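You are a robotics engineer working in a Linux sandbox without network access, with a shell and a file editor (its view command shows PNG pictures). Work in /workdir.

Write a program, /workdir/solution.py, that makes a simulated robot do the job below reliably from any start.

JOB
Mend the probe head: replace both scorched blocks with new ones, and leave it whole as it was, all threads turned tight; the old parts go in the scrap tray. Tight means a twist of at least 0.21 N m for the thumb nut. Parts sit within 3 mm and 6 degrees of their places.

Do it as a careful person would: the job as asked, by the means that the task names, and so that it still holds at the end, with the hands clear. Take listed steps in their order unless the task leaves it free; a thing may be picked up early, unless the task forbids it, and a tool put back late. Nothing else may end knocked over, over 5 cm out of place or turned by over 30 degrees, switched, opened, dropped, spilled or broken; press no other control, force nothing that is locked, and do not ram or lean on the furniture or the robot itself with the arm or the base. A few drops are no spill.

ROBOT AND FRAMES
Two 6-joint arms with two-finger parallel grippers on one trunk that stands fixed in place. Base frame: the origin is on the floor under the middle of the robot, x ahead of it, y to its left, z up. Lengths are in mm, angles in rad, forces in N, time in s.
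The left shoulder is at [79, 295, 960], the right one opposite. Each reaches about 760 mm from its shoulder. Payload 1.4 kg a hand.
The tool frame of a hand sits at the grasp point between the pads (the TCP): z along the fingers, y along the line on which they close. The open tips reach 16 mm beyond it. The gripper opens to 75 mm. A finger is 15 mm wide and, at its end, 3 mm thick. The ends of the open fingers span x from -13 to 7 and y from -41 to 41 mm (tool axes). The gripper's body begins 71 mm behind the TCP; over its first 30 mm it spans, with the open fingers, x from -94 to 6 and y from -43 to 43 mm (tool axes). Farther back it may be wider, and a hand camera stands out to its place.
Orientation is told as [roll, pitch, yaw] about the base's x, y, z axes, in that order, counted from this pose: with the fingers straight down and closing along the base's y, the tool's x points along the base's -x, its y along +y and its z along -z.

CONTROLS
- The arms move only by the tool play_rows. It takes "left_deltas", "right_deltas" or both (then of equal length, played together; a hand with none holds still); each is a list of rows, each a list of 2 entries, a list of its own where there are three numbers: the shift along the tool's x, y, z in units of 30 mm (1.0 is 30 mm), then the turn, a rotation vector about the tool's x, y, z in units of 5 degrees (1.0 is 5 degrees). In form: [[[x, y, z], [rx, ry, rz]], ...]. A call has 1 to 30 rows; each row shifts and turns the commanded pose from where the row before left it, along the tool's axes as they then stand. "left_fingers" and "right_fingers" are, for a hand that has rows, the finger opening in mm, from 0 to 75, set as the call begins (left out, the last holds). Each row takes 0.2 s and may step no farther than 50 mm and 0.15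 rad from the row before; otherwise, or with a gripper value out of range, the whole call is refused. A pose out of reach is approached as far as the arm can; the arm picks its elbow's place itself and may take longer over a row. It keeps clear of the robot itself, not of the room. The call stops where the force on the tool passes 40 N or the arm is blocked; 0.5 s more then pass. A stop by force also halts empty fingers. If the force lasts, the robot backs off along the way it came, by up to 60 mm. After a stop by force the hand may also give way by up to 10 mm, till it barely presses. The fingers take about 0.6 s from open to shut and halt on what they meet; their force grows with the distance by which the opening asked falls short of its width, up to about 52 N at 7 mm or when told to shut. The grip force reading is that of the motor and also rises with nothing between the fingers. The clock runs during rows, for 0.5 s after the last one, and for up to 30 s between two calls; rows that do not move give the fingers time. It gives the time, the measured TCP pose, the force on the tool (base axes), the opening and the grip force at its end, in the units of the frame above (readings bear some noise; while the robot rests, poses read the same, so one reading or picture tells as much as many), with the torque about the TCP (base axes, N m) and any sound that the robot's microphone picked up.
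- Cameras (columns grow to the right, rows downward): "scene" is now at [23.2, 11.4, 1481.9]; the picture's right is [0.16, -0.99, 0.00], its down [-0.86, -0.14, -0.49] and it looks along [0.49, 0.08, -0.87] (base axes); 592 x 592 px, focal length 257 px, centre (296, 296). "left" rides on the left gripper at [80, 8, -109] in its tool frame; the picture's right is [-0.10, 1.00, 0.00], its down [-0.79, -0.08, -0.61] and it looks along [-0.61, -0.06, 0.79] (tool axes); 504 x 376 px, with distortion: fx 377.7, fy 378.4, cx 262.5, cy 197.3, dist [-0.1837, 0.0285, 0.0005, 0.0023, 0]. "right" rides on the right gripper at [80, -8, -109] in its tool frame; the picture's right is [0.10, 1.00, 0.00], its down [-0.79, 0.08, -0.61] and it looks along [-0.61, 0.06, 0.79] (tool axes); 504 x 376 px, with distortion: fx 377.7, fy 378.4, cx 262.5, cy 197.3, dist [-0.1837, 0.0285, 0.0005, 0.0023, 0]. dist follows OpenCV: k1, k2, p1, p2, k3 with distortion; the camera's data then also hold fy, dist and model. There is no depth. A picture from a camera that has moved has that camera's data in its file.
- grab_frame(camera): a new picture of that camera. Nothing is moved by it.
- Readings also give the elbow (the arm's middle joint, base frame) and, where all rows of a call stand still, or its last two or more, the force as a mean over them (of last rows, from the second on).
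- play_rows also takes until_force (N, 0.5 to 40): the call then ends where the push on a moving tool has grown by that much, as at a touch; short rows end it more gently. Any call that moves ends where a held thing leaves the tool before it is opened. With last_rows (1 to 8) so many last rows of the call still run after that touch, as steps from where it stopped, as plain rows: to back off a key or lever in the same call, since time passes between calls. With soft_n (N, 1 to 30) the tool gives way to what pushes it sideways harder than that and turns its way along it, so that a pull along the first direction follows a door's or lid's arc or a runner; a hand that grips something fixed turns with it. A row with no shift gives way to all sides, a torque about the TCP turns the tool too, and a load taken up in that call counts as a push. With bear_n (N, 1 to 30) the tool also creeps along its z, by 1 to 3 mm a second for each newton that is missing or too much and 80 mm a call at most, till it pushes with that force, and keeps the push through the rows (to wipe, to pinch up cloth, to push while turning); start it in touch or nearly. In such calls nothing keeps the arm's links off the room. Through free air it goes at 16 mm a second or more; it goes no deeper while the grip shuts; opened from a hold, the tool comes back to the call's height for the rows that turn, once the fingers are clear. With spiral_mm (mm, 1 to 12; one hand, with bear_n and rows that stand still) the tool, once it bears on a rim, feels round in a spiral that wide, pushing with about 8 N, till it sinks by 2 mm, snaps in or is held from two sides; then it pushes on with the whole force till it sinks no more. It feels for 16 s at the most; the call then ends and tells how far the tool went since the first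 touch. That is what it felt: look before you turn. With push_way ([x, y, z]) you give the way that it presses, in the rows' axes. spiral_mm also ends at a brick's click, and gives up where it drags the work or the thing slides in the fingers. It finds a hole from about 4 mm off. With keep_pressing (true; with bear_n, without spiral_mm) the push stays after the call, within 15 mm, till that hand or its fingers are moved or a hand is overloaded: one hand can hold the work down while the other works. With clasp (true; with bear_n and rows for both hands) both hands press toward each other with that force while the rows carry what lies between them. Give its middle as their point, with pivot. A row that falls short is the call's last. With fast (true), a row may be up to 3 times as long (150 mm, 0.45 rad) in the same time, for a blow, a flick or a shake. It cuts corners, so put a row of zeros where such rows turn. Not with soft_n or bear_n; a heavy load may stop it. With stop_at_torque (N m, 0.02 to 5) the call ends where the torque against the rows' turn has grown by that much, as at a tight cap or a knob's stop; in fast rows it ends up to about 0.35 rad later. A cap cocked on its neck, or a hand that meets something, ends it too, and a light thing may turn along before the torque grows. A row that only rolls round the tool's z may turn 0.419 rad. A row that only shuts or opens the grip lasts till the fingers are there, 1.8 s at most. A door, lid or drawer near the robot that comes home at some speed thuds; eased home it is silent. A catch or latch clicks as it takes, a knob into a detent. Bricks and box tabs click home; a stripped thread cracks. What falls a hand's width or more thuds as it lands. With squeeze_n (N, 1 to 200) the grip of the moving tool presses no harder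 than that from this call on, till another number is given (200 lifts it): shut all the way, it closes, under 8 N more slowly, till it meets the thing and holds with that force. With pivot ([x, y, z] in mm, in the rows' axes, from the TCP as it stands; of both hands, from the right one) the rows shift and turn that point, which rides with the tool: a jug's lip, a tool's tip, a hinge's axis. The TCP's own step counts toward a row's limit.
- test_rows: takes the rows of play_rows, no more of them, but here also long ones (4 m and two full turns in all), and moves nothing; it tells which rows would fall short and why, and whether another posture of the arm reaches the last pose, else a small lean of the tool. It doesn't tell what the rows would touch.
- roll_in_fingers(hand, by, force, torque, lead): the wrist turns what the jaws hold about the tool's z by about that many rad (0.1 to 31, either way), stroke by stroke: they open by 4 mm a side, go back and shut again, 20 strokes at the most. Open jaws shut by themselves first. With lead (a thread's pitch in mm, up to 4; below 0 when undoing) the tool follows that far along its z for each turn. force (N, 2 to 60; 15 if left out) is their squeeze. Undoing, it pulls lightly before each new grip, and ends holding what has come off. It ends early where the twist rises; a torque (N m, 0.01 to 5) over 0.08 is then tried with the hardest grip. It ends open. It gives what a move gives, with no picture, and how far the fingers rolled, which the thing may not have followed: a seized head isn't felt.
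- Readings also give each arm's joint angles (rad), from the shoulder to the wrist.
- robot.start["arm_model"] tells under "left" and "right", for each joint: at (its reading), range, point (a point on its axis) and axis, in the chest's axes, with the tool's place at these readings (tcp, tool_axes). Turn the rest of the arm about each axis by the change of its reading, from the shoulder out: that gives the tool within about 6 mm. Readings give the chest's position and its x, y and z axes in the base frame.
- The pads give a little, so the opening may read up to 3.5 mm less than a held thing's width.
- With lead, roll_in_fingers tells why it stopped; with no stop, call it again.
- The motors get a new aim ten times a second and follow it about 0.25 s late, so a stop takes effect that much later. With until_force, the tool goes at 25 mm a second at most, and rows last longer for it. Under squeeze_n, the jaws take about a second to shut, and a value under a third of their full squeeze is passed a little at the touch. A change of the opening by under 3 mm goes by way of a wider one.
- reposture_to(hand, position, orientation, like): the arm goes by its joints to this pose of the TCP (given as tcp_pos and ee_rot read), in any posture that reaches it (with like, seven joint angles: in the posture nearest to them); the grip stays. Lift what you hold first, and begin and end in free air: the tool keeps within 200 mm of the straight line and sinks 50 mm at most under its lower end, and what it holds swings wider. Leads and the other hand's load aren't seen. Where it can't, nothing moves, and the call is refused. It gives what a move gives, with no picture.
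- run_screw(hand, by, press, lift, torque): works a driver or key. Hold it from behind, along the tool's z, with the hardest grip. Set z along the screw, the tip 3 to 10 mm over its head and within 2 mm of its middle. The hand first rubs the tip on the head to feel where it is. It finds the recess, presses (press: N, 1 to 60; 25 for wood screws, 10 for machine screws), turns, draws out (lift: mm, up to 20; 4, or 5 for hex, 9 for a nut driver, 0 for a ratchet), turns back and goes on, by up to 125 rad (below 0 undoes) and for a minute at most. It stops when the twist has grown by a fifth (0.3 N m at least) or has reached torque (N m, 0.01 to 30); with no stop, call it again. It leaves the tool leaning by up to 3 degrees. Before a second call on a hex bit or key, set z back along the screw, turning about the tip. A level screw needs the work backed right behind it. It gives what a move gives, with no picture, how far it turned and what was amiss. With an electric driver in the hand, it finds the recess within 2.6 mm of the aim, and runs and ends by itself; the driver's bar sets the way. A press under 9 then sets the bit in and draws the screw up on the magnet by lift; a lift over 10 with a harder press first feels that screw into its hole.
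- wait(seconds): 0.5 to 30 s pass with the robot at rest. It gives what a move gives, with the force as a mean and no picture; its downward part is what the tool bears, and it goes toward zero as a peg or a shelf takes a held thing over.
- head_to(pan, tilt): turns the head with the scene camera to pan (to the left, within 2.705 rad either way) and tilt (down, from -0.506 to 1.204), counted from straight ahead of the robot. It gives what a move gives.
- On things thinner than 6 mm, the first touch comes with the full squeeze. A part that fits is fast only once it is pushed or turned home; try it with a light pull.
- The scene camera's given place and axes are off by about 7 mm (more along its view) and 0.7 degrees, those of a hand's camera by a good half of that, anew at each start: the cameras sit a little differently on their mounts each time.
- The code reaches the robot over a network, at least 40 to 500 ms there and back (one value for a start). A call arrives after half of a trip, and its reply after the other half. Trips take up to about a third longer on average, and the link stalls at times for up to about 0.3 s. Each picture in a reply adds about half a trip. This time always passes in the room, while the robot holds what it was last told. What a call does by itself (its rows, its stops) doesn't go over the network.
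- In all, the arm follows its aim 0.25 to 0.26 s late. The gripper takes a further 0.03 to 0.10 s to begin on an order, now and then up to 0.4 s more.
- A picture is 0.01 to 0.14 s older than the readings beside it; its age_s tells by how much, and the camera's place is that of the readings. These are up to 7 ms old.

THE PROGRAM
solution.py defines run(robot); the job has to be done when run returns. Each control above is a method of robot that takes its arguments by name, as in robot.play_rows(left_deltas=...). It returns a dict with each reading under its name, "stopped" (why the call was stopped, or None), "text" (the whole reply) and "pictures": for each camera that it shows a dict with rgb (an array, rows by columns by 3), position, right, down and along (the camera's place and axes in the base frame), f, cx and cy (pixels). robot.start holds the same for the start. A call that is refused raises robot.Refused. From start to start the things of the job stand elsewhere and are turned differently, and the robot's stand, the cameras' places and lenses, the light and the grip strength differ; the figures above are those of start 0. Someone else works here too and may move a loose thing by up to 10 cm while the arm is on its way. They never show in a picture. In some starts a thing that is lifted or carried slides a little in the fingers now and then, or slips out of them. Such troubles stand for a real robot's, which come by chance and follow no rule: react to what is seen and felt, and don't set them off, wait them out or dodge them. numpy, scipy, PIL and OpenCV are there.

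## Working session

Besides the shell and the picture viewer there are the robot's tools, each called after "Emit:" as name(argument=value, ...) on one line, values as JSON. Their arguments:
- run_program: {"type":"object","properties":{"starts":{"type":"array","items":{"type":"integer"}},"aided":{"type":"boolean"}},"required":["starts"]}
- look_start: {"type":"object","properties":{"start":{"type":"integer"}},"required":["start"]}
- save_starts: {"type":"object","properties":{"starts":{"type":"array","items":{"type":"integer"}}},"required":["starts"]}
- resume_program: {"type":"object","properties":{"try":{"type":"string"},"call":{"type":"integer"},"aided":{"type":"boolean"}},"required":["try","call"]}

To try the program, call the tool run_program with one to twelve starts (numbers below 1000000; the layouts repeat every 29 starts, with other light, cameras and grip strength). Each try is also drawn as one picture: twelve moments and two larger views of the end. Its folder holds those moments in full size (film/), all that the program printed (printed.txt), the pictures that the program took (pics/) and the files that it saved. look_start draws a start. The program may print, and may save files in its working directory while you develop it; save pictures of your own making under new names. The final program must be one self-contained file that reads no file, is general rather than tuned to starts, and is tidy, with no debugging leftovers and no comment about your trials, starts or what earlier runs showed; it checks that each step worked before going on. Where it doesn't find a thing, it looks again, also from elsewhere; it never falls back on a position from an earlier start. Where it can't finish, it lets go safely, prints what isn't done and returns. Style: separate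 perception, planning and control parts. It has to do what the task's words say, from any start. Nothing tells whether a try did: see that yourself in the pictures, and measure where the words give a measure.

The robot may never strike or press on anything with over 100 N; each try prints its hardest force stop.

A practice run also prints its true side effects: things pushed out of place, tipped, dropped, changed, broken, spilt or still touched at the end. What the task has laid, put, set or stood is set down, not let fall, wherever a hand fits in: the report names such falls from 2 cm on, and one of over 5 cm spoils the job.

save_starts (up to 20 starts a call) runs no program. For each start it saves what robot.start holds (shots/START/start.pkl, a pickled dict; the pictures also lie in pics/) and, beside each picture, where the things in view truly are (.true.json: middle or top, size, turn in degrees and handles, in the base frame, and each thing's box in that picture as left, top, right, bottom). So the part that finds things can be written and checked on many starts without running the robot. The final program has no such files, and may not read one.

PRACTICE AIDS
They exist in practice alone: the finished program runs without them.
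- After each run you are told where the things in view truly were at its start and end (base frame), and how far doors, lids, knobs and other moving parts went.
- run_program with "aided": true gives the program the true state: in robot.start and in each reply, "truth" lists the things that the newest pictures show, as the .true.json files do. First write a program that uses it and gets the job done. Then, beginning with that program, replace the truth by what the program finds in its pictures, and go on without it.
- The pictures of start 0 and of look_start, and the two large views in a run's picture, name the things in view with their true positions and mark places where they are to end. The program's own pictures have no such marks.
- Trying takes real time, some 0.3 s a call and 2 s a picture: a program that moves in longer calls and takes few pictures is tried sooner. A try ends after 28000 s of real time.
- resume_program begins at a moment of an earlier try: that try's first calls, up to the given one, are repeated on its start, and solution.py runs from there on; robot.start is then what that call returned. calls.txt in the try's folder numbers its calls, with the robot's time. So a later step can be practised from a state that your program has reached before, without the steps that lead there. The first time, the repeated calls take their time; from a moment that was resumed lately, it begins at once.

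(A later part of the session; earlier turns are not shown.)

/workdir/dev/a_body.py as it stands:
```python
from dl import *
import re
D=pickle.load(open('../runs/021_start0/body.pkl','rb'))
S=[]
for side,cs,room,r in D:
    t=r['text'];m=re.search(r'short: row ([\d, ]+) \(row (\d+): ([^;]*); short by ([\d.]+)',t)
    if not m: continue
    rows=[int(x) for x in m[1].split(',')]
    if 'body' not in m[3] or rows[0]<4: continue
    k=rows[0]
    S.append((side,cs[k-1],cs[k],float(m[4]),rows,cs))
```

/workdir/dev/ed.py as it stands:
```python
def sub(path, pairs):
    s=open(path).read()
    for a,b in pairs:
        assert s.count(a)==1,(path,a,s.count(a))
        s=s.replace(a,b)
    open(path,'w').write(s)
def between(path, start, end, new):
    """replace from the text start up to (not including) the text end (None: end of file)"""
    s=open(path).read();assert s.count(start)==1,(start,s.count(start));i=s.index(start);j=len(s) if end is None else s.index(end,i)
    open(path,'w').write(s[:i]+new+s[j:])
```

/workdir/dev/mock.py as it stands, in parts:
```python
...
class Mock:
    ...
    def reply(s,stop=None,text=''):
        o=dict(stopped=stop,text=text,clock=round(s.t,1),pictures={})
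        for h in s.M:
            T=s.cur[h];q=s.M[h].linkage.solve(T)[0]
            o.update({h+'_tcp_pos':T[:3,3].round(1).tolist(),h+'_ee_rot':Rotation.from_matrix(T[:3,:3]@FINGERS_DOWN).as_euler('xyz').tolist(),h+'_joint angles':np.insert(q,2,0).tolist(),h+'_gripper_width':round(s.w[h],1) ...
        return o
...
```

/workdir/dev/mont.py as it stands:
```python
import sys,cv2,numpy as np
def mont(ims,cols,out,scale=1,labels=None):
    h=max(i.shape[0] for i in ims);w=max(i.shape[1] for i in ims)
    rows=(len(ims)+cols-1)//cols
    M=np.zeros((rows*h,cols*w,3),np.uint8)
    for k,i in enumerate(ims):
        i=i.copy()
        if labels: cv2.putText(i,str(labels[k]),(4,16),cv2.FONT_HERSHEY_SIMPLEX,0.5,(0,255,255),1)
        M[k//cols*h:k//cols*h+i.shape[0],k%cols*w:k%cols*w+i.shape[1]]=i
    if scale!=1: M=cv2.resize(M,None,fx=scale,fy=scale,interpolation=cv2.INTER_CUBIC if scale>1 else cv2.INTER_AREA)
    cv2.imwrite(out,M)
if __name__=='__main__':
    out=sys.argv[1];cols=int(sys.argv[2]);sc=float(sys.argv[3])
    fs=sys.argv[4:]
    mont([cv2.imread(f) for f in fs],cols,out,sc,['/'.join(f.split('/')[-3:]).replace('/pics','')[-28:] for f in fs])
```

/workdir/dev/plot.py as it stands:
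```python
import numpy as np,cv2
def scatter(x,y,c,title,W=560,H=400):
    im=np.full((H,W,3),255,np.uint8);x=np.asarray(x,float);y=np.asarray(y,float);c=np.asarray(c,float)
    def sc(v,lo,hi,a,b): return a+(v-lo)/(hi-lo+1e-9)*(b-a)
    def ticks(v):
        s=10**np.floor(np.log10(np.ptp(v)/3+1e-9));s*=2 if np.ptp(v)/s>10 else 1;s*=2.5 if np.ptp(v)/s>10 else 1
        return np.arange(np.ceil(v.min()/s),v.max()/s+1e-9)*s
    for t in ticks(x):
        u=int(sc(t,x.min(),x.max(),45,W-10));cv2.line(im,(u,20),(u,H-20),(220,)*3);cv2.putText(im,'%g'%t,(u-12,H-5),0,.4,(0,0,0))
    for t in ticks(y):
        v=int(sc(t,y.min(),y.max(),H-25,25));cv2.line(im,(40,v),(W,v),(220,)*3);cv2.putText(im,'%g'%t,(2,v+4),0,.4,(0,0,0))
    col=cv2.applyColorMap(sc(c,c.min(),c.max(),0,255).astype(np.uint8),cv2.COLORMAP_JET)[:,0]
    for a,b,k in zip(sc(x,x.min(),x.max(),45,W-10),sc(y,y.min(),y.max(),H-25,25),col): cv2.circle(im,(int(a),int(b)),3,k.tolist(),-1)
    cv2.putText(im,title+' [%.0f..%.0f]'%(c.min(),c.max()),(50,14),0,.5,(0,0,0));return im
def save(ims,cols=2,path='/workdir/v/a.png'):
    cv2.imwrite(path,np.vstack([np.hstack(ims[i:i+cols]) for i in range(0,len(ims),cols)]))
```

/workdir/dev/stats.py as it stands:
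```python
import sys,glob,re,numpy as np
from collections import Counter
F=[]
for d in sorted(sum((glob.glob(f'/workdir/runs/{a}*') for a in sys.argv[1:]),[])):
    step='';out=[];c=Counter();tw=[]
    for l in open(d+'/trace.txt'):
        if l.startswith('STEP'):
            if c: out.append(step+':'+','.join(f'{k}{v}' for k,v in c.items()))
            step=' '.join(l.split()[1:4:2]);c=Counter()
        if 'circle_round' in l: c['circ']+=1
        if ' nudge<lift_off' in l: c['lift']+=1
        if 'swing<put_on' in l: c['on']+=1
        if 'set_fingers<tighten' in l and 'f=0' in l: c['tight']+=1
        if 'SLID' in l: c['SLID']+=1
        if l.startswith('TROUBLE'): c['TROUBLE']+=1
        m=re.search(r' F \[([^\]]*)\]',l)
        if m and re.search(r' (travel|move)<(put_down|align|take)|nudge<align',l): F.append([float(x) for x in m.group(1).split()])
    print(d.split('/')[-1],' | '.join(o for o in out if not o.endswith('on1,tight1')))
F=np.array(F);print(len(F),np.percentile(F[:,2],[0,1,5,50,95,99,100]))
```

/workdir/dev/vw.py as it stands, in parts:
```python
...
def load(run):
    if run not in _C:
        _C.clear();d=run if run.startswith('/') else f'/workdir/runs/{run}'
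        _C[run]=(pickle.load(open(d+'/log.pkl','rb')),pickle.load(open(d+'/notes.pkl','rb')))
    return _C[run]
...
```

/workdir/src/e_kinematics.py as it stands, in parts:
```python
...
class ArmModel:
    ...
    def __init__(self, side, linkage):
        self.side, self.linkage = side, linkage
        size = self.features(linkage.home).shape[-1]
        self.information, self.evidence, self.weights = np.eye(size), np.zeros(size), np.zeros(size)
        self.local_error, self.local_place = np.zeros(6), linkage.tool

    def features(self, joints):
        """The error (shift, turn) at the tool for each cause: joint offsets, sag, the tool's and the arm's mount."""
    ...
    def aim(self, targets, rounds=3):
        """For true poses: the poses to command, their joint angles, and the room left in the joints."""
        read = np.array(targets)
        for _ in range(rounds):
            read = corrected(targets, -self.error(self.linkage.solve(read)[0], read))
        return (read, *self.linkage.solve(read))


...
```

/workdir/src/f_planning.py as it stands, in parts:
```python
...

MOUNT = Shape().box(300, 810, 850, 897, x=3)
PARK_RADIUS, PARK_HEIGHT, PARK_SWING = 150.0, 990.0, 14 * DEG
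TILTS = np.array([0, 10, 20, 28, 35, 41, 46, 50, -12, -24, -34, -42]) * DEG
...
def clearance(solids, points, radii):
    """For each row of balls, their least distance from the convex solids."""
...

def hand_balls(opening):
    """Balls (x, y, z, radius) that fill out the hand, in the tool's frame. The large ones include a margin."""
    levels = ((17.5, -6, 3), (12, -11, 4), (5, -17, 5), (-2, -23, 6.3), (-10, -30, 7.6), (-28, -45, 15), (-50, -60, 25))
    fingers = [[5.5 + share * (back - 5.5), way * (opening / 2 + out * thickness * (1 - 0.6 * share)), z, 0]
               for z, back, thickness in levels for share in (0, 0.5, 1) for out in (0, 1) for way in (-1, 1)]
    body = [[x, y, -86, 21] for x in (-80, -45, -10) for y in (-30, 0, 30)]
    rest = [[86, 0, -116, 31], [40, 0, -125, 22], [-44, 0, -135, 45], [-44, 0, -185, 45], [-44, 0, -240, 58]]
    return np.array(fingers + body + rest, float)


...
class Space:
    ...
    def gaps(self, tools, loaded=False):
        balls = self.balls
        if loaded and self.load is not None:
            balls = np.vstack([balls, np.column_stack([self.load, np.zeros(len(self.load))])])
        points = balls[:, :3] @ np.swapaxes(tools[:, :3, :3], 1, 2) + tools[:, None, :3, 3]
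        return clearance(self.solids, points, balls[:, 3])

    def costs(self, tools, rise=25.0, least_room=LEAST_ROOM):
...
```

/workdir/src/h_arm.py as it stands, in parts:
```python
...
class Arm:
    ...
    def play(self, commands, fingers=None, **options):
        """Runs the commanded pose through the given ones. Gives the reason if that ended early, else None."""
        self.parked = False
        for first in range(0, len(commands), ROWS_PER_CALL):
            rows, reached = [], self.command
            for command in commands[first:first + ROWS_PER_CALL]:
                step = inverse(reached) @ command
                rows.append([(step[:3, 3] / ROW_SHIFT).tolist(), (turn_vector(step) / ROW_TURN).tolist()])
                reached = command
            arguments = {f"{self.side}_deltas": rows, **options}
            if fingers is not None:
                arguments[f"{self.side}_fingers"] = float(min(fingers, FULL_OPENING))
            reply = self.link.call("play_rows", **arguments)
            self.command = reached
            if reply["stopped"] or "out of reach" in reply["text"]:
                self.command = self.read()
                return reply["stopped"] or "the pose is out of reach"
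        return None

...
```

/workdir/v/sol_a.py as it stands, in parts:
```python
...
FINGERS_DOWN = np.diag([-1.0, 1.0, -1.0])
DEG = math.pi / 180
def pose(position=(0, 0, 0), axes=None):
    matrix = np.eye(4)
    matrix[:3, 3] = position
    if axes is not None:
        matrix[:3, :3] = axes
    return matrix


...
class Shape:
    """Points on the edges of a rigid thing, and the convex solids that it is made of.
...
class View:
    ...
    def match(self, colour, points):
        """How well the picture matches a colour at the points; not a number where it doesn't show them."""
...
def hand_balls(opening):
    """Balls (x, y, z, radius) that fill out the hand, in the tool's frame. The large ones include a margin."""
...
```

```bash
cd /workdir; cat > dev/a_tmp.py <<'E'
from a_body import *
import plot
from scipy.optimize import least_squares
F=np.array([s[2] for s in S]);P=np.array([s[1] for s in S])
def boxgap(p,x1,z0,z1):
    return np.maximum(p[...,0]-x1,np.maximum(z0-p[...,2],p[...,2]-z1))
def gaps(b,B,box=(153,850,897)):
    p=b[:,:3]@np.swapaxes(B[:,:3,:3],1,2)+B[:,None,:3,3]
    return boxgap(p,*box)-b[:,3]
def res(q):
    b=q[:-2].reshape(-1,4);b=np.vstack([b,b*[1,-1,1,1]]);box=(153,q[-2],q[-1])
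    return np.r_[2*np.maximum(gaps(b,F,box).min(1)+1,0),np.maximum(1-gaps(b,P,box).min(1),0)]
q0=np.r_[np.array([[0,40,0,10],[-20,45,-40,20],[-10,45,-86,20],[-80,45,-86,20],[-44,10,-135,45],[-44,10,-200,45],[70,20,-150,10],[-10,30,-120,25.]]).ravel(),850,897]
r=least_squares(lambda q:np.r_[res(q),0.03*(q-q0)],q0,loss='soft_l1',f_scale=2)
b=r.x[:-2].reshape(-1,4);print(r.x[-2:]);b2=np.vstack([b,b*[1,-1,1,1]]);box=(153,*r.x[-2:])
gf,gp=gaps(b2,F,box),gaps(b2,P,box)
print(np.column_stack([b.round(0),np.bincount(gf.argmin(1)%8,minlength=8)]))
print('fail',np.percentile(gf.min(1),[0,1,10,50,90,99,100]),'pass',np.percentile(gp.min(1),[0,1,10,50,90,99,100]))
for name,b in (('hand75',hand_balls(75)),('hand30',hand_balls(30))):
  for extra in ([],[[x,y,-88,22] for x in (-78,-42,-8) for y in (-44,44)]):
    bb=np.vstack([b,np.reshape(extra,(-1,4))])
    print(name,len(extra),'fail',np.percentile(gaps(bb,F).min(1),[50,90,99,100]),'pass',np.percentile(gaps(bb,P).min(1),[0,10,50,90,99,100]))
E
cd dev; python a_tmp.py
```

```text
[805.42 860.51]
[[   1.   40.    5.    8.   25.]
 [ -13.   30.  -16.   26.  138.]
 [ -12.   44.  -59.   23.  242.]
 [ -82.   45.  -64.   19.  126.]
 [ -37.  -10. -127.   39.    7.]
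 [ -39.    9. -206.   39.    0.]
 [  83.    7. -123.   14.  103.]
 [ -13.   31. -121.   22.    0.]]
fail [-21.17 -16.15 -10.23  -5.3   -0.49   4.14  15.96] pass [-11.17  -7.02  -1.76   3.41   8.52  12.06  15.96]
hand75 0 fail [-9.94  7.   13.94 19.97] pass [-54.26 -34.22  -2.3   15.96  23.23  26.82]
hand75 6 fail [-11.07  -0.52  10.94  19.97] pass [-54.26 -34.22  -3.42   7.06  17.6   19.97]
hand30 0 fail [-3.23  9.24 16.92 19.97] pass [-54.26 -34.22   2.97  17.92  25.44  27.57]
hand30 6 fail [-9.22  3.47 15.38 19.97] pass [-54.26 -34.22  -0.9    9.76  20.36  26.06]
```

```bash
cd /workdir; cat > dev/a_tmp.py <<'E'
from a_body import *
F=np.array([s[2] for s in S]);P=np.array([s[1] for s in S])
def gaps(b,B,box):
    p=b[:,:3]@np.swapaxes(B[:,:3,:3],1,2)+B[:,None,:3,3]
    return (np.maximum(p[...,0]-153,np.maximum(box[0]-p[...,2],p[...,2]-box[1]))-b[:,3]).min(1)
stall=[([268.2,6.6,772.8],[-0.02,-0.255,2.419]),([235.6,13.9,792.7],[-0.029,-0.269,2.166]),([255.2,42.6,815.9],[-0.072,0.017,2.92]),([196.5,81.8,820.7],[-0.014,-0.25,-1.435]),([196.9,79.2,812.1],[-0.012,-0.072,-1.491])]
T=np.array([pose(p,Rotation.from_euler('xyz',r).as_matrix()@FINGERS_DOWN) for p,r in stall])
for box in ((850,897),(830,897),(815,897)):
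  for name,b in (('A',[[x,y,z,0] for x,y,z in ((6,56,0),(6,66,-71),(-102,66,-71),(6,66,-101),(-102,66,-101),(-35,56,-25),(100,20,-130),(-90,45,-150),(-90,45,-220),(6,45,-150),(6,45,-220))]),
     ('B',[[-10,30,-10,28],[-10,30,-45,28],[-12,42,-75,26],[-80,42,-75,26],[80,5,-128,20],[-40,0,-130,46],[-40,0,-200,46]]),):
    b=np.array(b,float);b=np.vstack([b,b*[1,-1,1,1]])
    print(box,name,'fail',np.percentile(gaps(b,F,box),[50,90,99,100]),'pass',np.percentile(gaps(b,P,box),[0,1,10,50,90,99,100]),gaps(b,T,box))
b=np.array([[-10,30,-10,28],[-10,30,-45,28],[-12,42,-75,26],[-80,42,-75,26],[80,5,-128,20],[-40,0,-130,46],[-40,0,-200,46]],float);b=np.vstack([b,b*[1,-1,1,1]])
g=gaps(b,F,(850,897))
for i in np.argsort(-g)[:12]: print(g[i].round(),S[i][0],F[i][:3,3],round(math.atan2(-F[i][0,1],F[i][1,1])/DEG),round(math.acos(min(1,-F[i][2,2]))/DEG),S[i][3],S[i][4][:4])
E
cd dev; python a_tmp.py
```

```text
(850, 897) A fail [-7.79  8.26 26.55 39.58] pass [-21.58 -18.88  -9.64   0.16  10.88  31.02  39.58] [  9.77 -10.62 -13.98  -8.1  -13.73]
(850, 897) B fail [-10.68  -2.05  14.86  21.18] pass [-35.8  -31.74 -19.01  -1.9    6.63  19.55  29.68] [ 16.4  -12.22 -13.42 -24.03 -22.55]
(830, 897) A fail [-9.22  0.15 21.16 29.92] pass [-26.76 -20.1  -10.2   -1.     6.3   27.48  32.8 ] [  9.77 -10.62 -13.98  -8.1  -13.73]
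(830, 897) B fail [-11.14  -3.93   2.79  11.64] pass [-35.8  -31.74 -19.01  -2.     5.29   9.64  13.66] [ 16.4  -12.22 -13.42 -24.03 -22.55]
(815, 897) A fail [-10.04  -3.07  16.75  21.17] pass [-26.76 -20.55 -10.38  -1.59   5.57  18.23  23.96] [  9.77 -10.62 -13.98  -8.1  -13.73]
(815, 897) B fail [-11.42  -4.98  -1.26   2.79] pass [-35.8  -31.74 -19.01  -2.22   4.94   8.39  10.81] [ 16.4  -12.22 -13.42 -24.03 -22.55]
21.0 right [300.   -85.82 741.36] -13 35 5.0 [9, 10, 11, 12]
20.0 left [ 300.   -119.08  750.15] 9 35 8.0 [9, 10, 11, 12]
18.0 left [300.   192.88 753.33] 17 35 6.0 [9, 10, 11, 12]
17.0 right [280.    64.87 746.97] -38 35 5.0 [11, 12, 13, 14]
17.0 right [ 200.   -165.81  740.57] -74 24 9.0 [19, 20, 21, 22]
15.0 left [200.   108.01 739.98] 71 24 7.0 [19, 20, 21, 22]
15.0 right [ 290.   -124.48  748.63] 22 35 7.0 [10, 11, 12, 13]
14.0 left [290.    89.25 753.47] -21 35 9.0 [10, 11, 12, 13]
13.0 right [ 220.   -154.82  739.71] 94 12 3.0 [17, 18, 19, 20]
13.0 left [240.   -26.8  749.56] -107 12 5.0 [15, 16, 17, 18]
13.0 left [260.    71.03 736.35] -152 0 6.0 [13, 14, 15, 16]
12.0 right [ 290.   -173.28  737.37] -14 35 13.0 [10, 11, 12, 13]
```

```bash
cd /workdir; cat > dev/a_tmp.py <<'E'
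from dl import *
import re
for s in (33,46,51,37,43,48):
    L=pickle.load(open(f'../runs/019_start{s}/log.pkl','rb'));seen=0
    for i,(n,k,o) in enumerate(L):
        t=o.get('text','')
        if i and ('body' in t or o.get('stopped') and 'torque' not in o['stopped']) and seen<3:
            seen+=1;print(s,i,n,repr(o.get('stopped'))[:200],'|',[l[:260] for l in t.split('\n') if 'body' in l or 'reach' in l])
E
cd dev; python a_tmp.py
```

```text
33 141 play_rows "stopped in row 3 (right hand): the arm was blocked (arm near the robot's body); the commanded pose is now the measured one" | ["right hand out of reach, approached as far as the arm can: row 3 (row 3: the arm would meet the robot's body; short by 7.0 mm and 0.0 rad)", "stopped in row 3 (right hand): the arm was blocked (arm near the robot's body); the commanded pose is now the measured one"]
33 425 play_rows None | ["right hand out of reach, approached as far as the arm can: row 6 (row 6: the arm would meet the robot's body; short by 8.0 mm and 0.0 rad)"]
33 427 play_rows None | ["right hand out of reach, approached as far as the arm can: row 3 (row 3: the arm would meet the robot's body; short by 7.0 mm and 0.0 rad)"]
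46 225 play_rows None | ["right hand out of reach, approached as far as the arm can: row 18 (row 18: the arm would meet the robot's body; short by 12.0 mm and 0.0 rad)"]
46 227 play_rows None | ["right hand out of reach, approached as far as the arm can: row 5 (row 5: the arm would meet the robot's body; short by 15.0 mm and 0.0 rad)"]
46 229 play_rows None | ["right hand out of reach, approached as far as the arm can: row 5 (row 5: the arm would meet the robot's body; short by 14.0 mm and 0.0 rad)"]
51 188 play_rows None | ["left hand out of reach, approached as far as the arm can: row 19 (row 19: the arm would meet the robot's body; short by 16.0 mm and 0.0 rad)"]
51 207 play_rows 'stopped in row 10 (left hand): the held thing left the tool; the commanded pose is now the measured one' | []
51 222 play_rows None | ["left hand out of reach, approached as far as the arm can: row 3 (row 3: the arm would meet the robot's body; short by 13.0 mm and 0.0 rad)"]
37 165 play_rows 'stopped in row 1 (left hand): the force on the tool passed its limit at 43 N (the readings are from after the stop); the commanded pose is now the measured one' | []
37 174 play_rows 'stopped in row 1 (left hand): the force on the tool passed its limit at 43 N (the readings are from after the stop); the commanded pose is now the measured one' | []
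37 183 play_rows 'stopped in row 1 (left hand): the force on the tool passed its limit at 44 N (the readings are from after the stop); the commanded pose is now the measured one' | []
43 173 play_rows 'stopped in row 1 (left hand): the force on the tool passed its limit at 51 N (the readings are from after the stop); the commanded pose is now the measured one' | []
43 201 play_rows 'stopped in row 1 (left hand): the force on the tool passed its limit at 47 N (the readings are from after the stop); the commanded pose is now the measured one' | []
43 229 play_rows 'stopped in row 1 (left hand): the force on the tool passed its limit at 47 N (the readings are from after the stop); the commanded pose is now the measured one' | []
48 184 play_rows 'stopped in row 1 (left hand): the force on the tool passed its limit at 48 N (the readings are from after the stop); the commanded pose is now the measured one' | []
```

```bash
cd /workdir; cat > dev/a_tmp.py <<'E'
from ed import *
sub('/workdir/src/f_planning.py',[
('MOUNT = Shape().box(300, 810, 850, 897, x=3)\n','''MOUNT = Shape().box(300, 810, 815, 897, x=3)
# Balls (x, y, z, radius) round the hand that the robot itself keeps off its mount, going by the commanded pose.
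GUARDED = np.array([[x, way * y, z, radius] for way in (-1, 1) for x, y, z, radius in (
    (-10, 30, -10, 28), (-10, 30, -45, 28), (-12, 42, -75, 26), (-80, 42, -75, 26), (80, 5, -128, 20),
    (-40, 0, -130, 46), (-40, 0, -200, 46))], float)
'''),
('''        points = balls[:, :3] @ np.swapaxes(tools[:, :3, :3], 1, 2) + tools[:, None, :3, 3]
        return clearance(self.solids, points, balls[:, 3])
''','''        gaps, near = clearance(self.solids, *placed(balls, tools)), tools[:, 0, 3] < 380
        if near.any():
            guarded = clearance(MOUNT.solids, *placed(GUARDED, self.model.aim(tools[near], 1)[0]))
            gaps[near] = np.minimum(gaps[near], guarded - self.model.mount_margin)
        return gaps
'''),
('''def hand_balls(opening):''','''def placed(balls, tools):
    """The middles of a hand's balls at each of its poses, and their radii."""
    return balls[:, :3] @ np.swapaxes(tools[:, :3, :3], 1, 2) + tools[:, None, :3, 3], balls[:, 3]


def hand_balls(opening):'''),
])
sub('/workdir/src/e_kinematics.py',[('''        self.local_error, self.local_place = np.zeros(6), linkage.tool
''','''        self.local_error, self.local_place = np.zeros(6), linkage.tool
        self.mount_margin = 6.0
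''')])
sub('/workdir/src/h_arm.py',[('''            self.command = reached
''','''            self.command = reached
            if "robot's body" in reply["text"]:
                self.model.mount_margin += 6
''')])
E
cd dev; python a_tmp.py; cd ..
for s in 37 48 41; do echo == $s; grep -n "sink\|let_go" runs/019_start$s/trace.txt | cut -d: -f1 | head -400 | tr '\n' ' ' | cut -c1-300; echo; done; dev/tv 019_start48 1 2000 | grep -A0 "sink\|STEP" | sed -E 's/ Tz.* load/ load/; s/tcp \[[^]]*\] //; s/\] \[[^]]*\] F/] F/' | head -70
```

```text
== 37
63 64 65 66 67 68 69 159 160 161 162 170 171 172 173 181 182 183 184 192 193 194 202 203 204 212 213 214 215 219 220 221 222 223 224 225 226 227 228 229 

== 48
62 63 64 65 66 67 133 134 135 136 137 138 152 153 154 155 156 157 177 178 179 180 181 189 190 191 192 193 194 210 211 212 213 214 215 216 233 234 235 236 237 238 263 264 265 266 267 268 289 290 291 292 293 294 295 296 297 298 318 319 320 321 322 323 341 342 343 344 345 346 347 348 349 350 351 352 37

== 41
66 67 68 69 70 71 131 132 133 134 135 136 150 151 152 153 154 155 174 175 176 177 178 179 199 200 201 202 203 204 205 234 235 236 237 238 239 240 241 242 243 267 268 269 270 271 272 273 274 275 276 294 295 296 297 298 299 300 301 302 303 304 305 306 307 308 330 331 332 335 336 339 342 343 351 352 35

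STEP find the probe head and the trays from call 0 t 0.0
--
STEP unscrew the left thumb nut from call 5 t 7.7
--
[65] l sink<put_down lag [-0.1 1 -1] F [0 0 0] load [-134.1 95.3 0.6] 
[66] l sink<put_down lag [0 0.7 -3] F [-2 -1 8] load [-134.4 95.5 0.1] 
[67] l sink<put_down lag [-0.1 0.4 -4.9] F [-3 -1 14] load [-134.7 95.8 -0.6] 
--
STEP unscrew the right thumb nut from call 70 t 140.8
--
[137] r sink<put_down lag [1.5 0 -2] F [0 0 0] load [194.1 -13.2 1.3] 
[138] r sink<put_down lag [1.5 0.2 -3.5] F [0 0 4] load [194.2 -13.4 0.3] 
[139] r sink<put_down lag [1.5 0.4 -5.5] F [-1 0 8] load [194.3 -13.5 -0.2] 
--
STEP take the guard plate off from call 142 t 295.8
--
[156] r sink<put_down lag [1.8 -0.1 -4] F [-3 -3 8] load [28.6 -121.4 4] 
[157] r sink<put_down lag [1.7 0.2 -5.8] F [-4 -3 14] load [28.9 -121.5 3.3] 
[158] r sink<put_down lag [2.2 0.1 -7.8] F [-3 -4 19] load [28.4 -121.8 2.8] 
--
STEP find the scorched blocks from call 161 t 318.5
--
STEP scrap the block from socket 1 from call 164 t 322.3
--
[180] l sink<put_down lag [-0.9 0.7 0] F [0 0 2] load [-265.7 -32.1 4.2] 
[181] l sink<put_down lag [-0.8 -0.4 -1.5] F [-2 -2 16] load [-266.6 -31.4 3.2] 
[182] l sink<put_down lag [0.8 -1.4 -3.1] F [-2 -2 29] load [-268.8 -31.9 2.2] 
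[183] l sink<put_down lag [2.9 -3.3 -4.5] F [-2 -4 32] load [-271.9 -31.9 0.9] 
[184] l sink<put_down lag [0 0 0] F [0 -4 23] load [-268.7 -30.6 2.9] stopped in row 1 (left hand): the force 
--
STEP set the block from socket 1 down from call 185 t 352.1
--
[190] l sink<put_down lag [3.2 -1.1 1.3] F [0 1 4] load [-138.2 -109.6 0.4] 
[191] l sink<put_down lag [3.4 -1 -0.7] F [1 2 11] load [-138.4 -109.8 -0.1] 
[192] l sink<put_down lag [4.1 -0.8 -2.8] F [2 4 23] load [-138.8 -110.5 -0.5] 
--
STEP scrap the block from socket 1 from call 195 t 365.8
--
[209] l sink<put_down lag [3.4 1.7 -2.6] F [0 6 24] load [-267.9 -37.4 7.5] 
[210] l sink<put_down lag [7.6 2.7 -3.8] F [1 9 29] load [-270.3 -41.5 6] 
[211] l sink<put_down lag [8 3.7 -5.8] F [1 9 34] load [-269.9 -42.9 5.4] 
[212] l sink<put_down lag [8.8 7.6 -8.5] F [2 10 34] load [-267.4 -46.7 5.5] 
--
STEP scrap the block from socket 3 from call 217 t 392.7
--
[230] l sink<put_down lag [0.2 1.8 -1.9] F [0 3 12] load [-274.4 20.3 7.8] 
[231] l sink<put_down lag [-0.4 3.9 -4] F [-1 3 17] load [-272.2 19 7.3] 
[232] l sink<put_down lag [-1.6 7.4 -6.5] F [-2 7 25] load [-268.4 16.8 7.1] 
--
STEP find the spare blocks from call 237 t 420.7
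--
STEP fit the spare block 1 from call 241 t 430.0
--
[256] r sink<put_down lag [-1.7 -0.8 -1.3] F [0 0 1] load [-134.2 -106.3 0.6] 
[257] r sink<put_down lag [-1.8 -0.6 -3.4] F [-1 -2 4] load [-134 -106.3 0.2] 
[258] r sink<put_down lag [-1.3 -1.1 -5.1] F [-2 -6 13] load [-134.7 -106.3 -0.6] 
--
[282] r sink<feel_in lag [0.4 -0.6 -0.7] F [1 1 0] load [18.2 -0.2 15.2] 
[283] r sink<feel_in lag [0.2 -0.4 -1.4] F [-2 -1 0] load [18.5 -0.2 13.4] 
[284] r sink<feel_in lag [0.1 -0.5 -2.2] F [-2 -1 0] load [18.6 -0.1 11.7] 
[285] r sink<feel_in lag [0.2 -0.7 -2.6] F [0 -1 1] load [18.3 0 9.6] 
[286] r sink<feel_in lag [-0.1 0 -3.1] F [-2 -3 2] load [19 -0.3 7.6] 
[287] r sink<feel_in lag [-0.1 -0.2 -5.2] F [1 0 6] load [19 -0.1 7.2] 
[288] r sink<feel_in lag [0.1 -0.2 -7.2] F [1 1 11] load [18.8 -0.2 6.7] 
--
STEP fit the spare block 2 from call 293 t 495.2
--
[309] r sink<put_down lag [-0.6 0.2 -1] F [0 -2 0] load [-134.4 -107.8 0.8] 
[310] r sink<put_down lag [-0.7 0.6 -2.8] F [-1 -1 3] load [-134.1 -108 0.1] 
[311] r sink<put_down lag [1.1 -0.2 -4.3] F [-2 -4 9] load [-136.3 -108.7 -0.8] 
```

```bash
cd /workdir; cat > dev/a_tmp.py <<'E'
import re,glob,numpy as np
np.set_printoptions(suppress=True,precision=1,linewidth=200)
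pat=re.compile(r'\[(\d+)\] t=\d+ (\w) (\S+) .*?tcp \[([^\]]*)\] lag \[([^\]]*)\] \[([^\]]*)\] F \[([^\]]*)\]')
from collections import defaultdict
by=defaultdict(list)
for f in sorted(glob.glob('../runs/01[679]_start*/trace.txt')):
    for l in open(f):
        m=pat.match(l)
        if m:
            c='<'.join([x for x in m[3].split('<') if x not in('nudge','traced','move')][:2]);by[c].append([float(x) for x in m[7].split()]+[float(m[5].split()[2])])
for c,v in sorted(by.items()):
    v=np.array(v)
    if len(v)>12: print(f'{c:28s}{len(v):5d} Fz',np.percentile(v[:,2],[0,2,50,98,100]),'lagz',np.percentile(v[:,3],[0,2,50,98,100]),'Fxy',np.percentile(np.hypot(v[:,0],v[:,1]),[50,98]))
E
cd dev; python a_tmp.py
```

```text
align<fit                      50 Fz [-2. -1.  0.  1.  2.] lagz [-2.6 -2.6 -0.9  2.1  3.1] Fxy [1.  4.5]
align<put_on                   55 Fz [-1. -1.  0.  1.  2.] lagz [-3.4 -2.4 -0.9  2.1  2.8] Fxy [1. 5.]
circle_round<feel_in           21 Fz [-2.  -2.   4.   9.6 10. ] lagz [-6.5 -5.9 -3.   1.3  1.4] Fxy [2.8 5.7]
circle_round<put_on            27 Fz [-2.  -1.5  0.  16.3 21. ] lagz [-10.6  -9.   -1.1  -0.2  -0.1] Fxy [2.2 6.1]
come_clear                     44 Fz [-3.  -3.  -1.5  0.   0. ] lagz [-1.3  0.5  2.7  6.8  8.3] Fxy [1.  4.7]
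comes_up<put_on               124 Fz [-35.  -21.1  -2.   10.6  20. ] lagz [-3.9 -3.7  2.5  8.4  8.8] Fxy [2.2 8.3]
comes_up<unscrew              253 Fz [-24.  -16.9  -2.    4.    6. ] lagz [-2.  -1.2  2.   9.7 12.6] Fxy [2.2 7.6]
draw_in<survey                 46 Fz [-2. -2.  0.  1.  1.] lagz [-1.2 -0.7  0.   0.7  0.8] Fxy [1.  2.2]
feel_in<fit                    18 Fz [-1.  -0.7  6.   9.   9. ] lagz [-7.4 -6.7 -3.2 -0.1  0. ] Fxy [2.2 4.4]
let_go<fit                     95 Fz [-3.  -2.   0.  16.1 20. ] lagz [-5.  -4.4  1.4  3.7  3.9] Fxy [1.4 5.4]
let_go<put_down               227 Fz [-3.  -2.  -1.  16.5 24. ] lagz [-6.8 -6.1  0.8  4.9  5.9] Fxy [1. 5.]
park                           20 Fz [-2. -2.  1.  2.  2.] lagz [-1.5 -1.4 -0.1  2.9  3.6] Fxy [1.  1.8]
park<travel                    67 Fz [-2. -2.  0.  2.  2.] lagz [-1.4 -1.3  0.2  2.2  2.4] Fxy [1. 2.]
put_down<scrap                 44 Fz [-1. -1.  1.  2.  2.] lagz [-2.6 -2.1 -0.2  2.   2.1] Fxy [1.  4.5]
put_down<set_aside             97 Fz [-1. -1.  0.  2.  9.] lagz [-5.4 -3.4 -0.5  2.9  4.3] Fxy [1.  5.4]
set_fingers<let_go            179 Fz [-1.  -1.   1.  16.3 23. ] lagz [-10.   -7.3  -1.3   2.3   5.4] Fxy [1.  4.5]
set_fingers<take              180 Fz [-2. -1.  1.  4.  4.] lagz [-3.6 -2.7 -0.5  2.6  4.6] Fxy [1.4 6.5]
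set_fingers<tighten            60 Fz [-1.  -1.   0.   3.8  4. ] lagz [-2.  -1.8 -0.3  2.8  3. ] Fxy [2.2 5.8]
set_fingers<unscrew            32 Fz [-2.  -2.  -2.  -0.6  0. ] lagz [-0.1  0.1  1.6  5.2  5.7] Fxy [1.  4.3]
settle<align                  710 Fz [-4.  -2.  -0.   7.8 18. ] lagz [-6.7 -4.8  0.4  3.4  4.4] Fxy [2.8 5.8]
settle<take                   200 Fz [-2. -1.  0.  2.  4.] lagz [-4.2 -3.1 -0.2  3.5  5.2] Fxy [2.2 5.8]
sink<feel_in                  598 Fz [-2. -1.  1. 16. 28.] lagz [-9.  -7.1 -1.6  0.7  1.9] Fxy [2.  5.7]
sink<put_down                 440 Fz [-2.  0.  7. 32. 37.] lagz [-16.4  -8.3  -2.2   1.9   3.3] Fxy [2.2 9.1]
sink<put_on                    74 Fz [-1.  -1.   0.  18.7 22. ] lagz [-10.9  -8.5  -1.2   0.1   1.1] Fxy [1.  4.8]
straddle<unscrew               80 Fz [-1. -1.  1.  2.  2.] lagz [-3.2 -2.6 -1.4  1.2  2.3] Fxy [1.2 6. ]
swing<put_on                   53 Fz [-2. -2.  4. 12. 14.] lagz [-6.9 -6.8 -2.   2.6  2.6] Fxy [3.2 6.7]
swing<stroke                  920 Fz [-6. -3. -0.  4.  7.] lagz [-2.9 -1.7 -0.   2.3  5.7] Fxy [3.6 7.6]
swing<swing_back              970 Fz [-3. -2.  0.  1.  2.] lagz [-5.  -1.9 -0.   2.2  3.9] Fxy [2.8 6.1]
take<pick                     532 Fz [-3. -3.  0.  2.  6.] lagz [-4.5 -3.  -0.3  4.9  8.4] Fxy [1.4 6. ]
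tighten<screw_on              163 Fz [-3. -2.  0.  3.  5.] lagz [-2.  -1.9  0.6  3.2  4. ] Fxy [2.8 7.2]
travel<align                  108 Fz [-2. -2.  0.  1.  2.] lagz [-3.3 -3.  -0.2  3.6  6.3] Fxy [3.2 5.7]
travel<calibrate               74 Fz [-2. -1. -0.  1.  1.] lagz [-2.1 -1.8 -0.6  2.3  3.2] Fxy [3.6 5.8]
travel<pick                   201 Fz [-3. -2.  0.  2.  2.] lagz [-4.6 -3.8 -0.5  4.1  5.5] Fxy [2.2 6.3]
travel<put_down               153 Fz [-2. -1.  0.  2.  2.] lagz [-4.9 -3.4 -0.6  3.7  4.4] Fxy [1.  5.1]
travel<straddle               122 Fz [-2. -2.  0.  2.  2.] lagz [-4.5 -3.   0.2  2.5  3. ] Fxy [2.2 5.8]
travel<views_of                94 Fz [-2.  -1.1  0.   1.   1. ] lagz [-3.8 -2.5 -0.1  2.8  8.5] Fxy [3.1 6.1]
```

```bash
cd /workdir; grep -n "STEP" runs/019_start41/trace.txt | tail -4; dev/tv 019_start41 322 400 | sed -E 's/ Tz.* load/ load/; s/tcp \[[^]]*\] //; s/\] \[[^]]*\] F/] F/'
```

```text
311:STEP screw the left thumb nut on tight from call 305 t 506.0
460:STEP screw the right thumb nut on tight from call 453 t 768.5
535:STEP park the left arm from call 527 t 907.7
536:STEP park the right arm from call 527 t 907.7
[316] l travel<align lag [0.1 1.4 -0.7] F [-4 2 -1] load [-92.5 -0.2 68.9] 
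[318] LOOK l look_with_load<align<put_on<screw_on fixed=True [-1.6 -1.3 0.1] [0.04 -0.14 -0.05] tilt 20
 hold (array([-0.5, 0 , 0.6]), array([0 , -0.2, 0])) 
[319] l settle<align lag [0.4 1.9 -0.3] F [-6 3 0] load [-92.4 -0.6 68.4] 
[320] l settle<align lag [0.3 1.4 -0.4] F [1 -2 0] load [-94 -0.1 68.5] 
[321] l align<put_on lag [-0.3 1.3 -1.9] F [-4 2 0] load [-94.2 0.7 58.5] 
[323] LOOK l look_with_load<align<put_on<screw_on fixed=True [-0.2 -0.5 0.3] [0.01 -0.04 -0.04] tilt 20
 hold (array([-0.6, -0.1, 0.8]), array([-0.1, -0.2, 0])) 
[324] l sink<feel_in lag [-1.1 0.9 -2] F [-2 2 2] load [-93.9 1.5 53.4] 
[325] l sink<feel_in lag [-0.6 0.8 -4.1] F [3 -2 6] load [-93.9 1.1 53.1] 
[326] l sink<feel_in lag [-0.5 0.5 -6.4] F [2 -3 10] load [-94.3 1 52.9] 
[327] l feel_in<put_on lag [-1 1.1 -3.8] F [3 -3 6] load [-93.4 0.9 53.3] 
[328] l circle_round<feel_in lag [-1.2 0.8 -3.3] F [-4 2 4] load [-93.7 1.1 52.8] 
[329] l sink<feel_in lag [-1.1 0.9 -5.7] F [-3 3 7] load [-93.6 0.9 52.7] 
[330] l sink<feel_in lag [-0.7 0.7 -7.6] F [2 -2 14] load [-93.8 0.6 52.1] 
[331] l feel_in<put_on lag [-1.3 0.7 -5] F [-1 1 10] load [-93.9 0.8 52.5] 
[332] l circle_round<feel_in lag [-1.3 0.9 -5.1] F [2 -3 9] load [-93.7 0.9 52.7] 
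[333] l sink<feel_in lag [-1.4 0.6 -7.1] F [-2 1 10] load [-94 0.9 52.1] 
[334] l feel_in<put_on lag [-2 0.9 -4.7] F [1 0 7] load [-93.7 0.9 52.8] 
[335] l circle_round<feel_in lag [-2.5 0.5 -4.8] F [1 -2 8] load [-94.2 1.3 52.8] 
[336] l sink<feel_in lag [-2.1 0.8 -6.9] F [2 -2 11] load [-93.9 1 52.5] 
[337] l sink<feel_in lag [-2 0.6 -9] F [1 -2 14] load [-94 0.9 52.1] 
[338] l lift_off<put_on lag [0 0.2 4.3] F [1 0 -1] load [-94.6 -1.5 63.8] 
[339] l travel<align lag [-0.8 0.4 -0.1] F [-2 2 0] load [-93.8 0.8 68.3] 
[341] LOOK l look_with_load<align<put_on<screw_on fixed=True [-0.6 -0.3 -0.6] [0.09 -0.08 -0.03] tilt 20
 hold (array([-0.5, 0 , 0.6]), array([0 , -0.1, 0])) 
[342] l align<put_on lag [-0.1 0 -2] F [-1 0 0] load [-93.6 -0.2 59] 
[344] LOOK l look_with_load<align<put_on<screw_on fixed=True [0.4 0.1 0.4] [0.03 0 -0.03] tilt 20
 hold (array([-0.5, -0.1, 0.6]), array([-0.1, -0.2, 0])) 
[345] l sink<feel_in lag [0.1 -0.8 -1.7] F [-1 -1 5] load [-94.4 0.2 53.2] 
[346] l sink<feel_in lag [0.2 -1 -3.8] F [2 -2 9] load [-94.6 0.1 52.9] 
[347] l sink<feel_in lag [0.2 -1 -5.8] F [-2 1 8] load [-94.6 0.1 52.3] 
[348] l feel_in<put_on lag [-0.1 -1 -3.3] F [-6 3 4] load [-94.2 0.2 52.8] 
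[349] l circle_round<feel_in lag [0.2 -0.8 -3.4] F [3 -1 7] load [-94 -0.1 52.9] 
[350] l sink<feel_in lag [0.5 -0.8 -5.4] F [2 -1 11] load [-93.9 -0.3 52.4] 
[351] l sink<feel_in lag [0.5 -0.5 -7.5] F [-3 2 10] load [-93.7 -0.4 52] 
[352] l feel_in<put_on lag [0.2 -1 -5.3] F [2 -2 10] load [-94.4 0.2 52.8] 
[353] l circle_round<feel_in lag [0.2 -0.5 -5.1] F [-5 2 8] load [-93.9 0.2 52.6] 
[354] l sink<feel_in lag [0.3 -0.4 -7.1] F [-2 1 9] load [-93.8 0.1 52.1] 
[355] l feel_in<put_on lag [0.3 0 -4.4] F [-2 0 8] load [-93.6 0.1 52.4] 
[356] l circle_round<feel_in lag [-0.5 -1 -4.5] F [1 -2 9] load [-94.6 0.8 52.4] 
[357] l sink<feel_in lag [-0.2 -0.6 -6.5] F [-1 -1 11] load [-94.2 0.5 51.9] 
[358] l sink<feel_in lag [0.1 -0.6 -8.7] F [-2 1 14] load [-94.2 0.3 51.6] 
[359] l lift_off<put_on lag [-0.7 -0.4 3.3] F [0 0 -1] load [-94.1 0.8 65] 
[360] l travel<align lag [-1 0.1 3.1] F [0 0 -1] load [-94.1 0.8 65.1] 
[362] LOOK l look_with_load<align<put_on<screw_on fixed=True [-0.2 0.1 -1] [-0.03 0.11 0.01] tilt 20
 hold (array([-0.5, -0.1, 0.6]), array([0 , -0.1, 0])) 
[363] l align<put_on lag [-0.4 0.8 1] F [-3 3 -1] load [-93.4 0.4 58.6] 
[364] l settle<align lag [-1 0.8 0.8] F [-1 1 -1] load [-93.9 0.6 58.8] 
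[365] l settle<align lag [-0.4 0.4 2.3] F [2 -2 0] load [-94.5 -0.5 57.3] 
[367] LOOK l look_with_load<align<put_on<screw_on fixed=True [0.1 0.5 0.4] [0 -0.01 0] tilt 20
 hold (array([-0.6, -0.1, 0.7]), array([0 , -0.1, 0])) 
[368] l settle<align lag [0.1 -0.8 3.3] F [4 -3 -2] load [-95.4 -0.4 56.3] 
[369] l settle<align lag [-1.7 -0.5 0.7] F [-2 0 -1] load [-94 1.7 59] 
[370] l sink<feel_in lag [-2 -0.8 -0.5] F [0 0 0] load [-94.3 2.1 54.2] 
[371] l sink<feel_in lag [-1.4 -0.4 -1.4] F [0 0 4] load [-93.9 1.5 52.6] 
[372] l sink<feel_in lag [-1.2 -0.9 -3.3] F [2 -2 8] load [-94.4 1.4 52] 
[373] l sink<feel_in lag [-0.8 -0.8 -5.7] F [3 -3 9] load [-94.3 1.1 52] 
[374] l feel_in<put_on lag [-1.6 -0.3 -2.8] F [-4 2 5] load [-93.5 1.1 52.1] 
[375] l circle_round<feel_in lag [-1.8 0 -3] F [-3 2 3] load [-93.2 1.2 52.3] 
[376] l sink<feel_in lag [-1.5 0 -5] F [-3 2 6] load [-93.2 0.9 51.7] 
[377] l sink<feel_in lag [-1.8 -0.8 -7.3] F [-2 1 9] load [-94.1 1.2 51.5] 
[378] l feel_in<put_on lag [-2.6 -0.7 -5] F [2 -2 6] load [-93.9 1.3 52.3] 
[379] l circle_round<feel_in lag [-2.2 -0.4 -4.7] F [2 0 8] load [-93.5 0.9 52] 
[380] l sink<feel_in lag [-1.9 0 -6.8] F [0 1 9] load [-93.2 0.6 51.6] 
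[381] l sink<feel_in lag [-2 -0.4 -9] F [2 -2 12] load [-93.5 0.7 51.3] 
[382] l feel_in<put_on lag [-2.4 0.3 -6.5] F [2 -1 11] load [-93.1 0.6 51.8] 
[383] l circle_round<feel_in lag [-3 -0.8 -6.5] F [2 -2 9] load [-94.3 1.3 51.9] 
[384] l sink<feel_in lag [-2.7 -0.3 -8.1] F [2 -2 13] load [-93.8 1 51] 
[385] l swing<put_on lag [-0.1 2.7 -4.6] F [1 -1 7] load [-90.9 0.1 52.8] 
[386] l comes_up<put_on lag [0.1 1.2 -0.2] F [3 -1 0] load [-92.6 -0.3 57.4] 
[387] l comes_up<put_on lag [1 0.1 1.9] F [1 0 -2] load [-93.8 -1.4 61.7] 
[388] l travel<align lag [-1 -0.2 0.2] F [0 1 0] load [-94.1 1 68.1] 
[390] LOOK l look_with_load<align<put_on<screw_on fixed=True [1.2 1.4 0.3] [-0.01 -0.09 0.19] tilt 20
 hold (array([-0.4, 0 , 0.7]), array([-0., -0., 0])) 
[391] l settle<align lag [0.3 -0.2 2.1] F [5 -3 -1] load [-94.4 -0.5 66.5] 
[392] l align<put_on lag [0.5 -0.6 -0.7] F [0 0 0] load [-94.7 -0.5 59.8] 
[393] l settle<align lag [-0.5 -0.1 -1.2] F [2 -1 -1] load [-93.6 0.9 58.3] 
[394] l settle<align lag [-0.1 -0.8 0.4] F [2 -1 -1] load [-94.4 -0.2 56.7] 
```

```bash
cd /workdir; sed -n 1,125p src/c_models.py; python dev/stats.py 019 | cut -c1-260
```

```text
# =============================================================================
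# Perception, part 2: the shapes of the parts and of the fingers
# The head's frame: x along the row of sockets, y away from its label, z up from the bench.
# Each loose part has its origin in the middle of its underside.
# =============================================================================

BENCH_Z = 720.0
BASE_SIZE, BASE_TOP = (236.0, 100.0), 15.0
PLATE_SIZE, PLATE_SEAT = (224.0, 52.0, 8.0), 33.0
NUT_RADIUS, NUT_HUB, NUT_HEIGHT, NUT_SEAT = 14.66, 5.5, 17.0, 41.0
STUD_X, STUD_TOP = (-94.0, 94.0), 53.0
PITCH, THREAD_TOP = 1.25, 49.3
SOCKET_X = (-57.0, -19.0, 19.0, 57.0)
BLOCK_BODY, BLOCK_FOOT, BLOCK_PINS = (29.6, 23.6, 15.2), (22.0, 14.0, 7.0), (21.0, 9.0)
BLOCK_HEIGHT, BLOCK_SEAT = 38.0, 8.0
TRAY_SIZES, TRAY_FLOOR, TRAY_WALL = {"red": (110.0, 150.0, 30.0), "green": (100.0, 150.0, 16.0)}, 4.0, 5.0
LEAFLET_WIDTH, LEAFLET_FRONT, LEAFLET_TOP, LEAFLET_BACK = 420.0, (-96.0, 0.0), (38.0, 265.0), (96.0, 0.0)
FULL_OPENING = 75.0
PAD = np.array([-1.0, 0.0, 10.5])

# The outlines of the right hand's fingers as its camera sees them, when shut; the left hand is their mirror image.
FINGER_OUTLINES = (
    (-1, [[-43.6, -1.4, -26.0], [-8.8, 0.3, 14.2], [3.9, -0.1, 18.4], [5.6, -2.5, 17.7], [5.5, -7.6, -10.3],
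          [5.5, -22.3, -45.8], [4.1, -24.4, -49.6], [3.5, -24.8, -63.8]],
     [[5.0, -26.0, -100.0], [5.0, 38.0, -100.0], [5.0, 38.0, -59.0], [5.0, -1.0, -59.0]]),
    (1, [[-49.5, 2.2, -32.4], [-7.1, -0.1, 15.2], [5.5, 0.3, 17.5], [4.9, 3.6, 17.8], [6.0, 7.4, -10.2],
         [6.2, 24.9, -52.5], [4.8, 26.3, -57.4]],
     [[-60.0, 27.0, -70.0], [-70.0, 1.0, -60.0]]),
)


def base_shape():
    shape = Shape().prism(rectangle(*BASE_SIZE), 6, BASE_TOP, "beige", "top", corner=4)
    shape.prism(rectangle(236, 115, 0, -7.5), 0, 5.7, "grey", "top", corner=2, step=4)
    return shape.prism(rectangle(280, 24), 0, 3, "grey", "top", corner=1)


def plate_shape():
    shape = Shape().prism(rectangle(*PLATE_SIZE[:2]), 0, PLATE_SIZE[2], "orange", "top bottom", corner=4)
    for x in SOCKET_X:
        shape.prism(rectangle(25.6, 13.6, x), 0, PLATE_SIZE[2], "orange", "top", hole=True, corner=2)
    return shape


def stud_shape():
    shape = Shape().prism(circle(4.0, sides=8), PLATE_SEAT, STUD_TOP, None, "")
    return shape.prism(circle(9.5, sides=8), BASE_TOP, PLATE_SEAT, None, "")


def socket_shape():
    return Shape().prism(rectangle(22.8, 14.8), BLOCK_SEAT, BASE_TOP, "beige", "top", hole=True, alone=False, corner=1)


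def nut_shape():
    shape = Shape().prism(circle(NUT_RADIUS, sides=24), NUT_HUB, NUT_HEIGHT, "brass", "top bottom", alone=False)
    shape.prism(circle(9.0, sides=16), 0, NUT_HUB, "brass", "bottom", alone=False)
    return shape.prism(circle(4.3, sides=12), 0, NUT_HEIGHT, "brass", "top bottom", hole=True, alone=False)


def block_shape(colour):
    low, high = BLOCK_FOOT[2], BLOCK_FOOT[2] + BLOCK_BODY[2]
    shape = Shape().prism(rectangle(*BLOCK_BODY[:2]), low, high, colour, corner=1.5, step=2)
    return shape.box(*BLOCK_FOOT[:2], 0, low).box(*BLOCK_PINS, high, BLOCK_HEIGHT)


def tray_shape(colour):
    length, width, height = TRAY_SIZES[colour]
    shape = Shape().prism(rectangle(length, width), 0, height, colour, "top bottom", corner=8, step=5)
    shape.solids = []
    for way in (-1, 1):
        shape.box(length, TRAY_WALL, 0, height, y=way * (width - TRAY_WALL) / 2)
        shape.box(TRAY_WALL, width, 0, height, x=way * (length - TRAY_WALL) / 2)
    return shape.box(length, width, 0, TRAY_FLOOR)


def leaflet_shape():
    """The standing leaflet: the edges of its face, and a solid round the face and its prop."""
    low, high, back = (np.r_[0, corner] for corner in (LEAFLET_FRONT, LEAFLET_TOP, LEAFLET_BACK))
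    half, rise = np.array([LEAFLET_WIDTH / 2, 0, 0]), unit(high - low)
    face, rear = np.cross([1, 0, 0], rise), np.cross([1, 0, 0], unit(back - high))
    shape = Shape()
    corners = [low - half, low + half, high + half, high - half]
    for start, end in zip(corners, corners[1:] + corners[:1]):
        shape.edge(start, end, [face, np.zeros(3)], [np.cross(face, unit(end - start)), UP], "grey", False, 12)
    normals = np.array([face, rear, UP, [1, 0, 0], [-1, 0, 0], [0, -1, 0]])
    shape.solids = [(normals, np.array([face @ low + 0.2, rear @ back, high[2], half[0], half[0], -low[1]]))]
    return shape


class Form:
    """A kind of loose part: its shape and colour, and the box of its body by which it is gripped.

    Its ends are the rectangles (length, width, height) of what stands out below and above the body, and its falls
    the turns (degrees) after which it lies still too. Over its seat, it is clear of everything at the height hover,
    and begins to enter at the height rim.
    """

    def __init__(self, shape, colour, size, bottom, ends, falls, tip_heights, grip_axes, rim):
        self.shape, self.colour, self.size = shape, colour, np.array(size)
        self.middle, self.round = UP * (bottom + size[2] / 2), size[0] == size[1]
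        self.tip_heights, self.grip_axes, self.rim = tip_heights, grip_axes, rim
        self.corners = np.vstack([ring(*size[:2], bottom + up, 16) for up in (0, size[2])]
                                 + [ring(*end, 12) for end in ends])
        self.rests = [self.resting(turn(np.array(fall) * DEG)) for fall in ((0, 0, 0), *falls)]
        self.hover = max(rim + 12, self.corners[:, 2].max() + 2)

    def resting(self, axes):
        """The pose with these axes that rests on the level z = 0, with the body's middle over the origin."""
        return pose(-(axes @ self.middle) * [1, 1, 0] - UP * (self.corners @ axes[2]).min(), axes)

    def alike(self, one, other):
        """Whether two poses have the body in about the same place, with its top the same way."""
        return (np.linalg.norm(apply(one, self.middle) - apply(other, self.middle)) < 7
                and one[:3, 2] @ other[:3, 2] > math.cos(20 * DEG))


BASE, STUD, SOCKET, LEAFLET = base_shape(), stud_shape(), socket_shape(), leaflet_shape()
TRAYS = {colour: tray_shape(colour) for colour in TRAY_SIZES}
FORMS = {
    "nut": Form(nut_shape(), "brass", (28.5, 28.5, NUT_HEIGHT - NUT_HUB), NUT_HUB, ends=[(18, 18, 0)],
                falls=[(0, 45, 0), (0, 90, 0), (0, 180, 0)], tip_heights=(0.0, 3.5, 8.0), grip_axes=(1,),
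                rim=STUD_TOP - THREAD_TOP),
    "plate": Form(plate_shape(), "orange", PLATE_SIZE, 0, ends=[], falls=[], tip_heights=(1.3, 3.0), grip_axes=(1,),
                  rim=STUD_TOP - PLATE_SEAT),
    **{kind: Form(block_shape(colour), colour, BLOCK_BODY, BLOCK_FOOT[2],
019_start29 
019_start30 
019_start33 take guard:TROUBLE1 | put guard:circ1 | screw right:TROUBLE1 | screw right:TROUBLE1 | screw right:TROUBLE1 | screw right:TROUBLE1 | screw right:TROUBLE1
019_start37 unscrew right:TROUBLE1 | set right:TROUBLE1 | set right:TROUBLE1 | set right:TROUBLE1 | set right:TROUBLE1 | set right:TROUBLE1 | lay right:TROUBLE1
019_start39 
019_start41 screw left:circ9,lift2,on2,tight1
019_start43 scrap block:TROUBLE1 | scrap block:TROUBLE1 | scrap block:TROUBLE1 | scrap block:TROUBLE1 | scrap block:TROUBLE1 | scrap block:TROUBLE1 | scrap block:TROUBLE1 | scrap block:TROUBLE1 | scrap block:TROUBLE1 | scrap block:TROUBLE1 | put guard:TROUBLE1
019_start46 fit spare:TROUBLE1 | fit spare:TROUBLE1 | fit spare:TROUBLE1 | fit spare:TROUBLE1 | fit spare:TROUBLE1
019_start48 scrap block:TROUBLE1 | scrap block:SLID1
019_start50 
019_start51 scrap block:TROUBLE1 | scrap block:TROUBLE1 | scrap block:TROUBLE1 | set block:TROUBLE1 | scrap block:TROUBLE1 | scrap block:TROUBLE1
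019_start81 
408 [-2.   -1.93 -1.    0.    2.    2.    2.  ]
```

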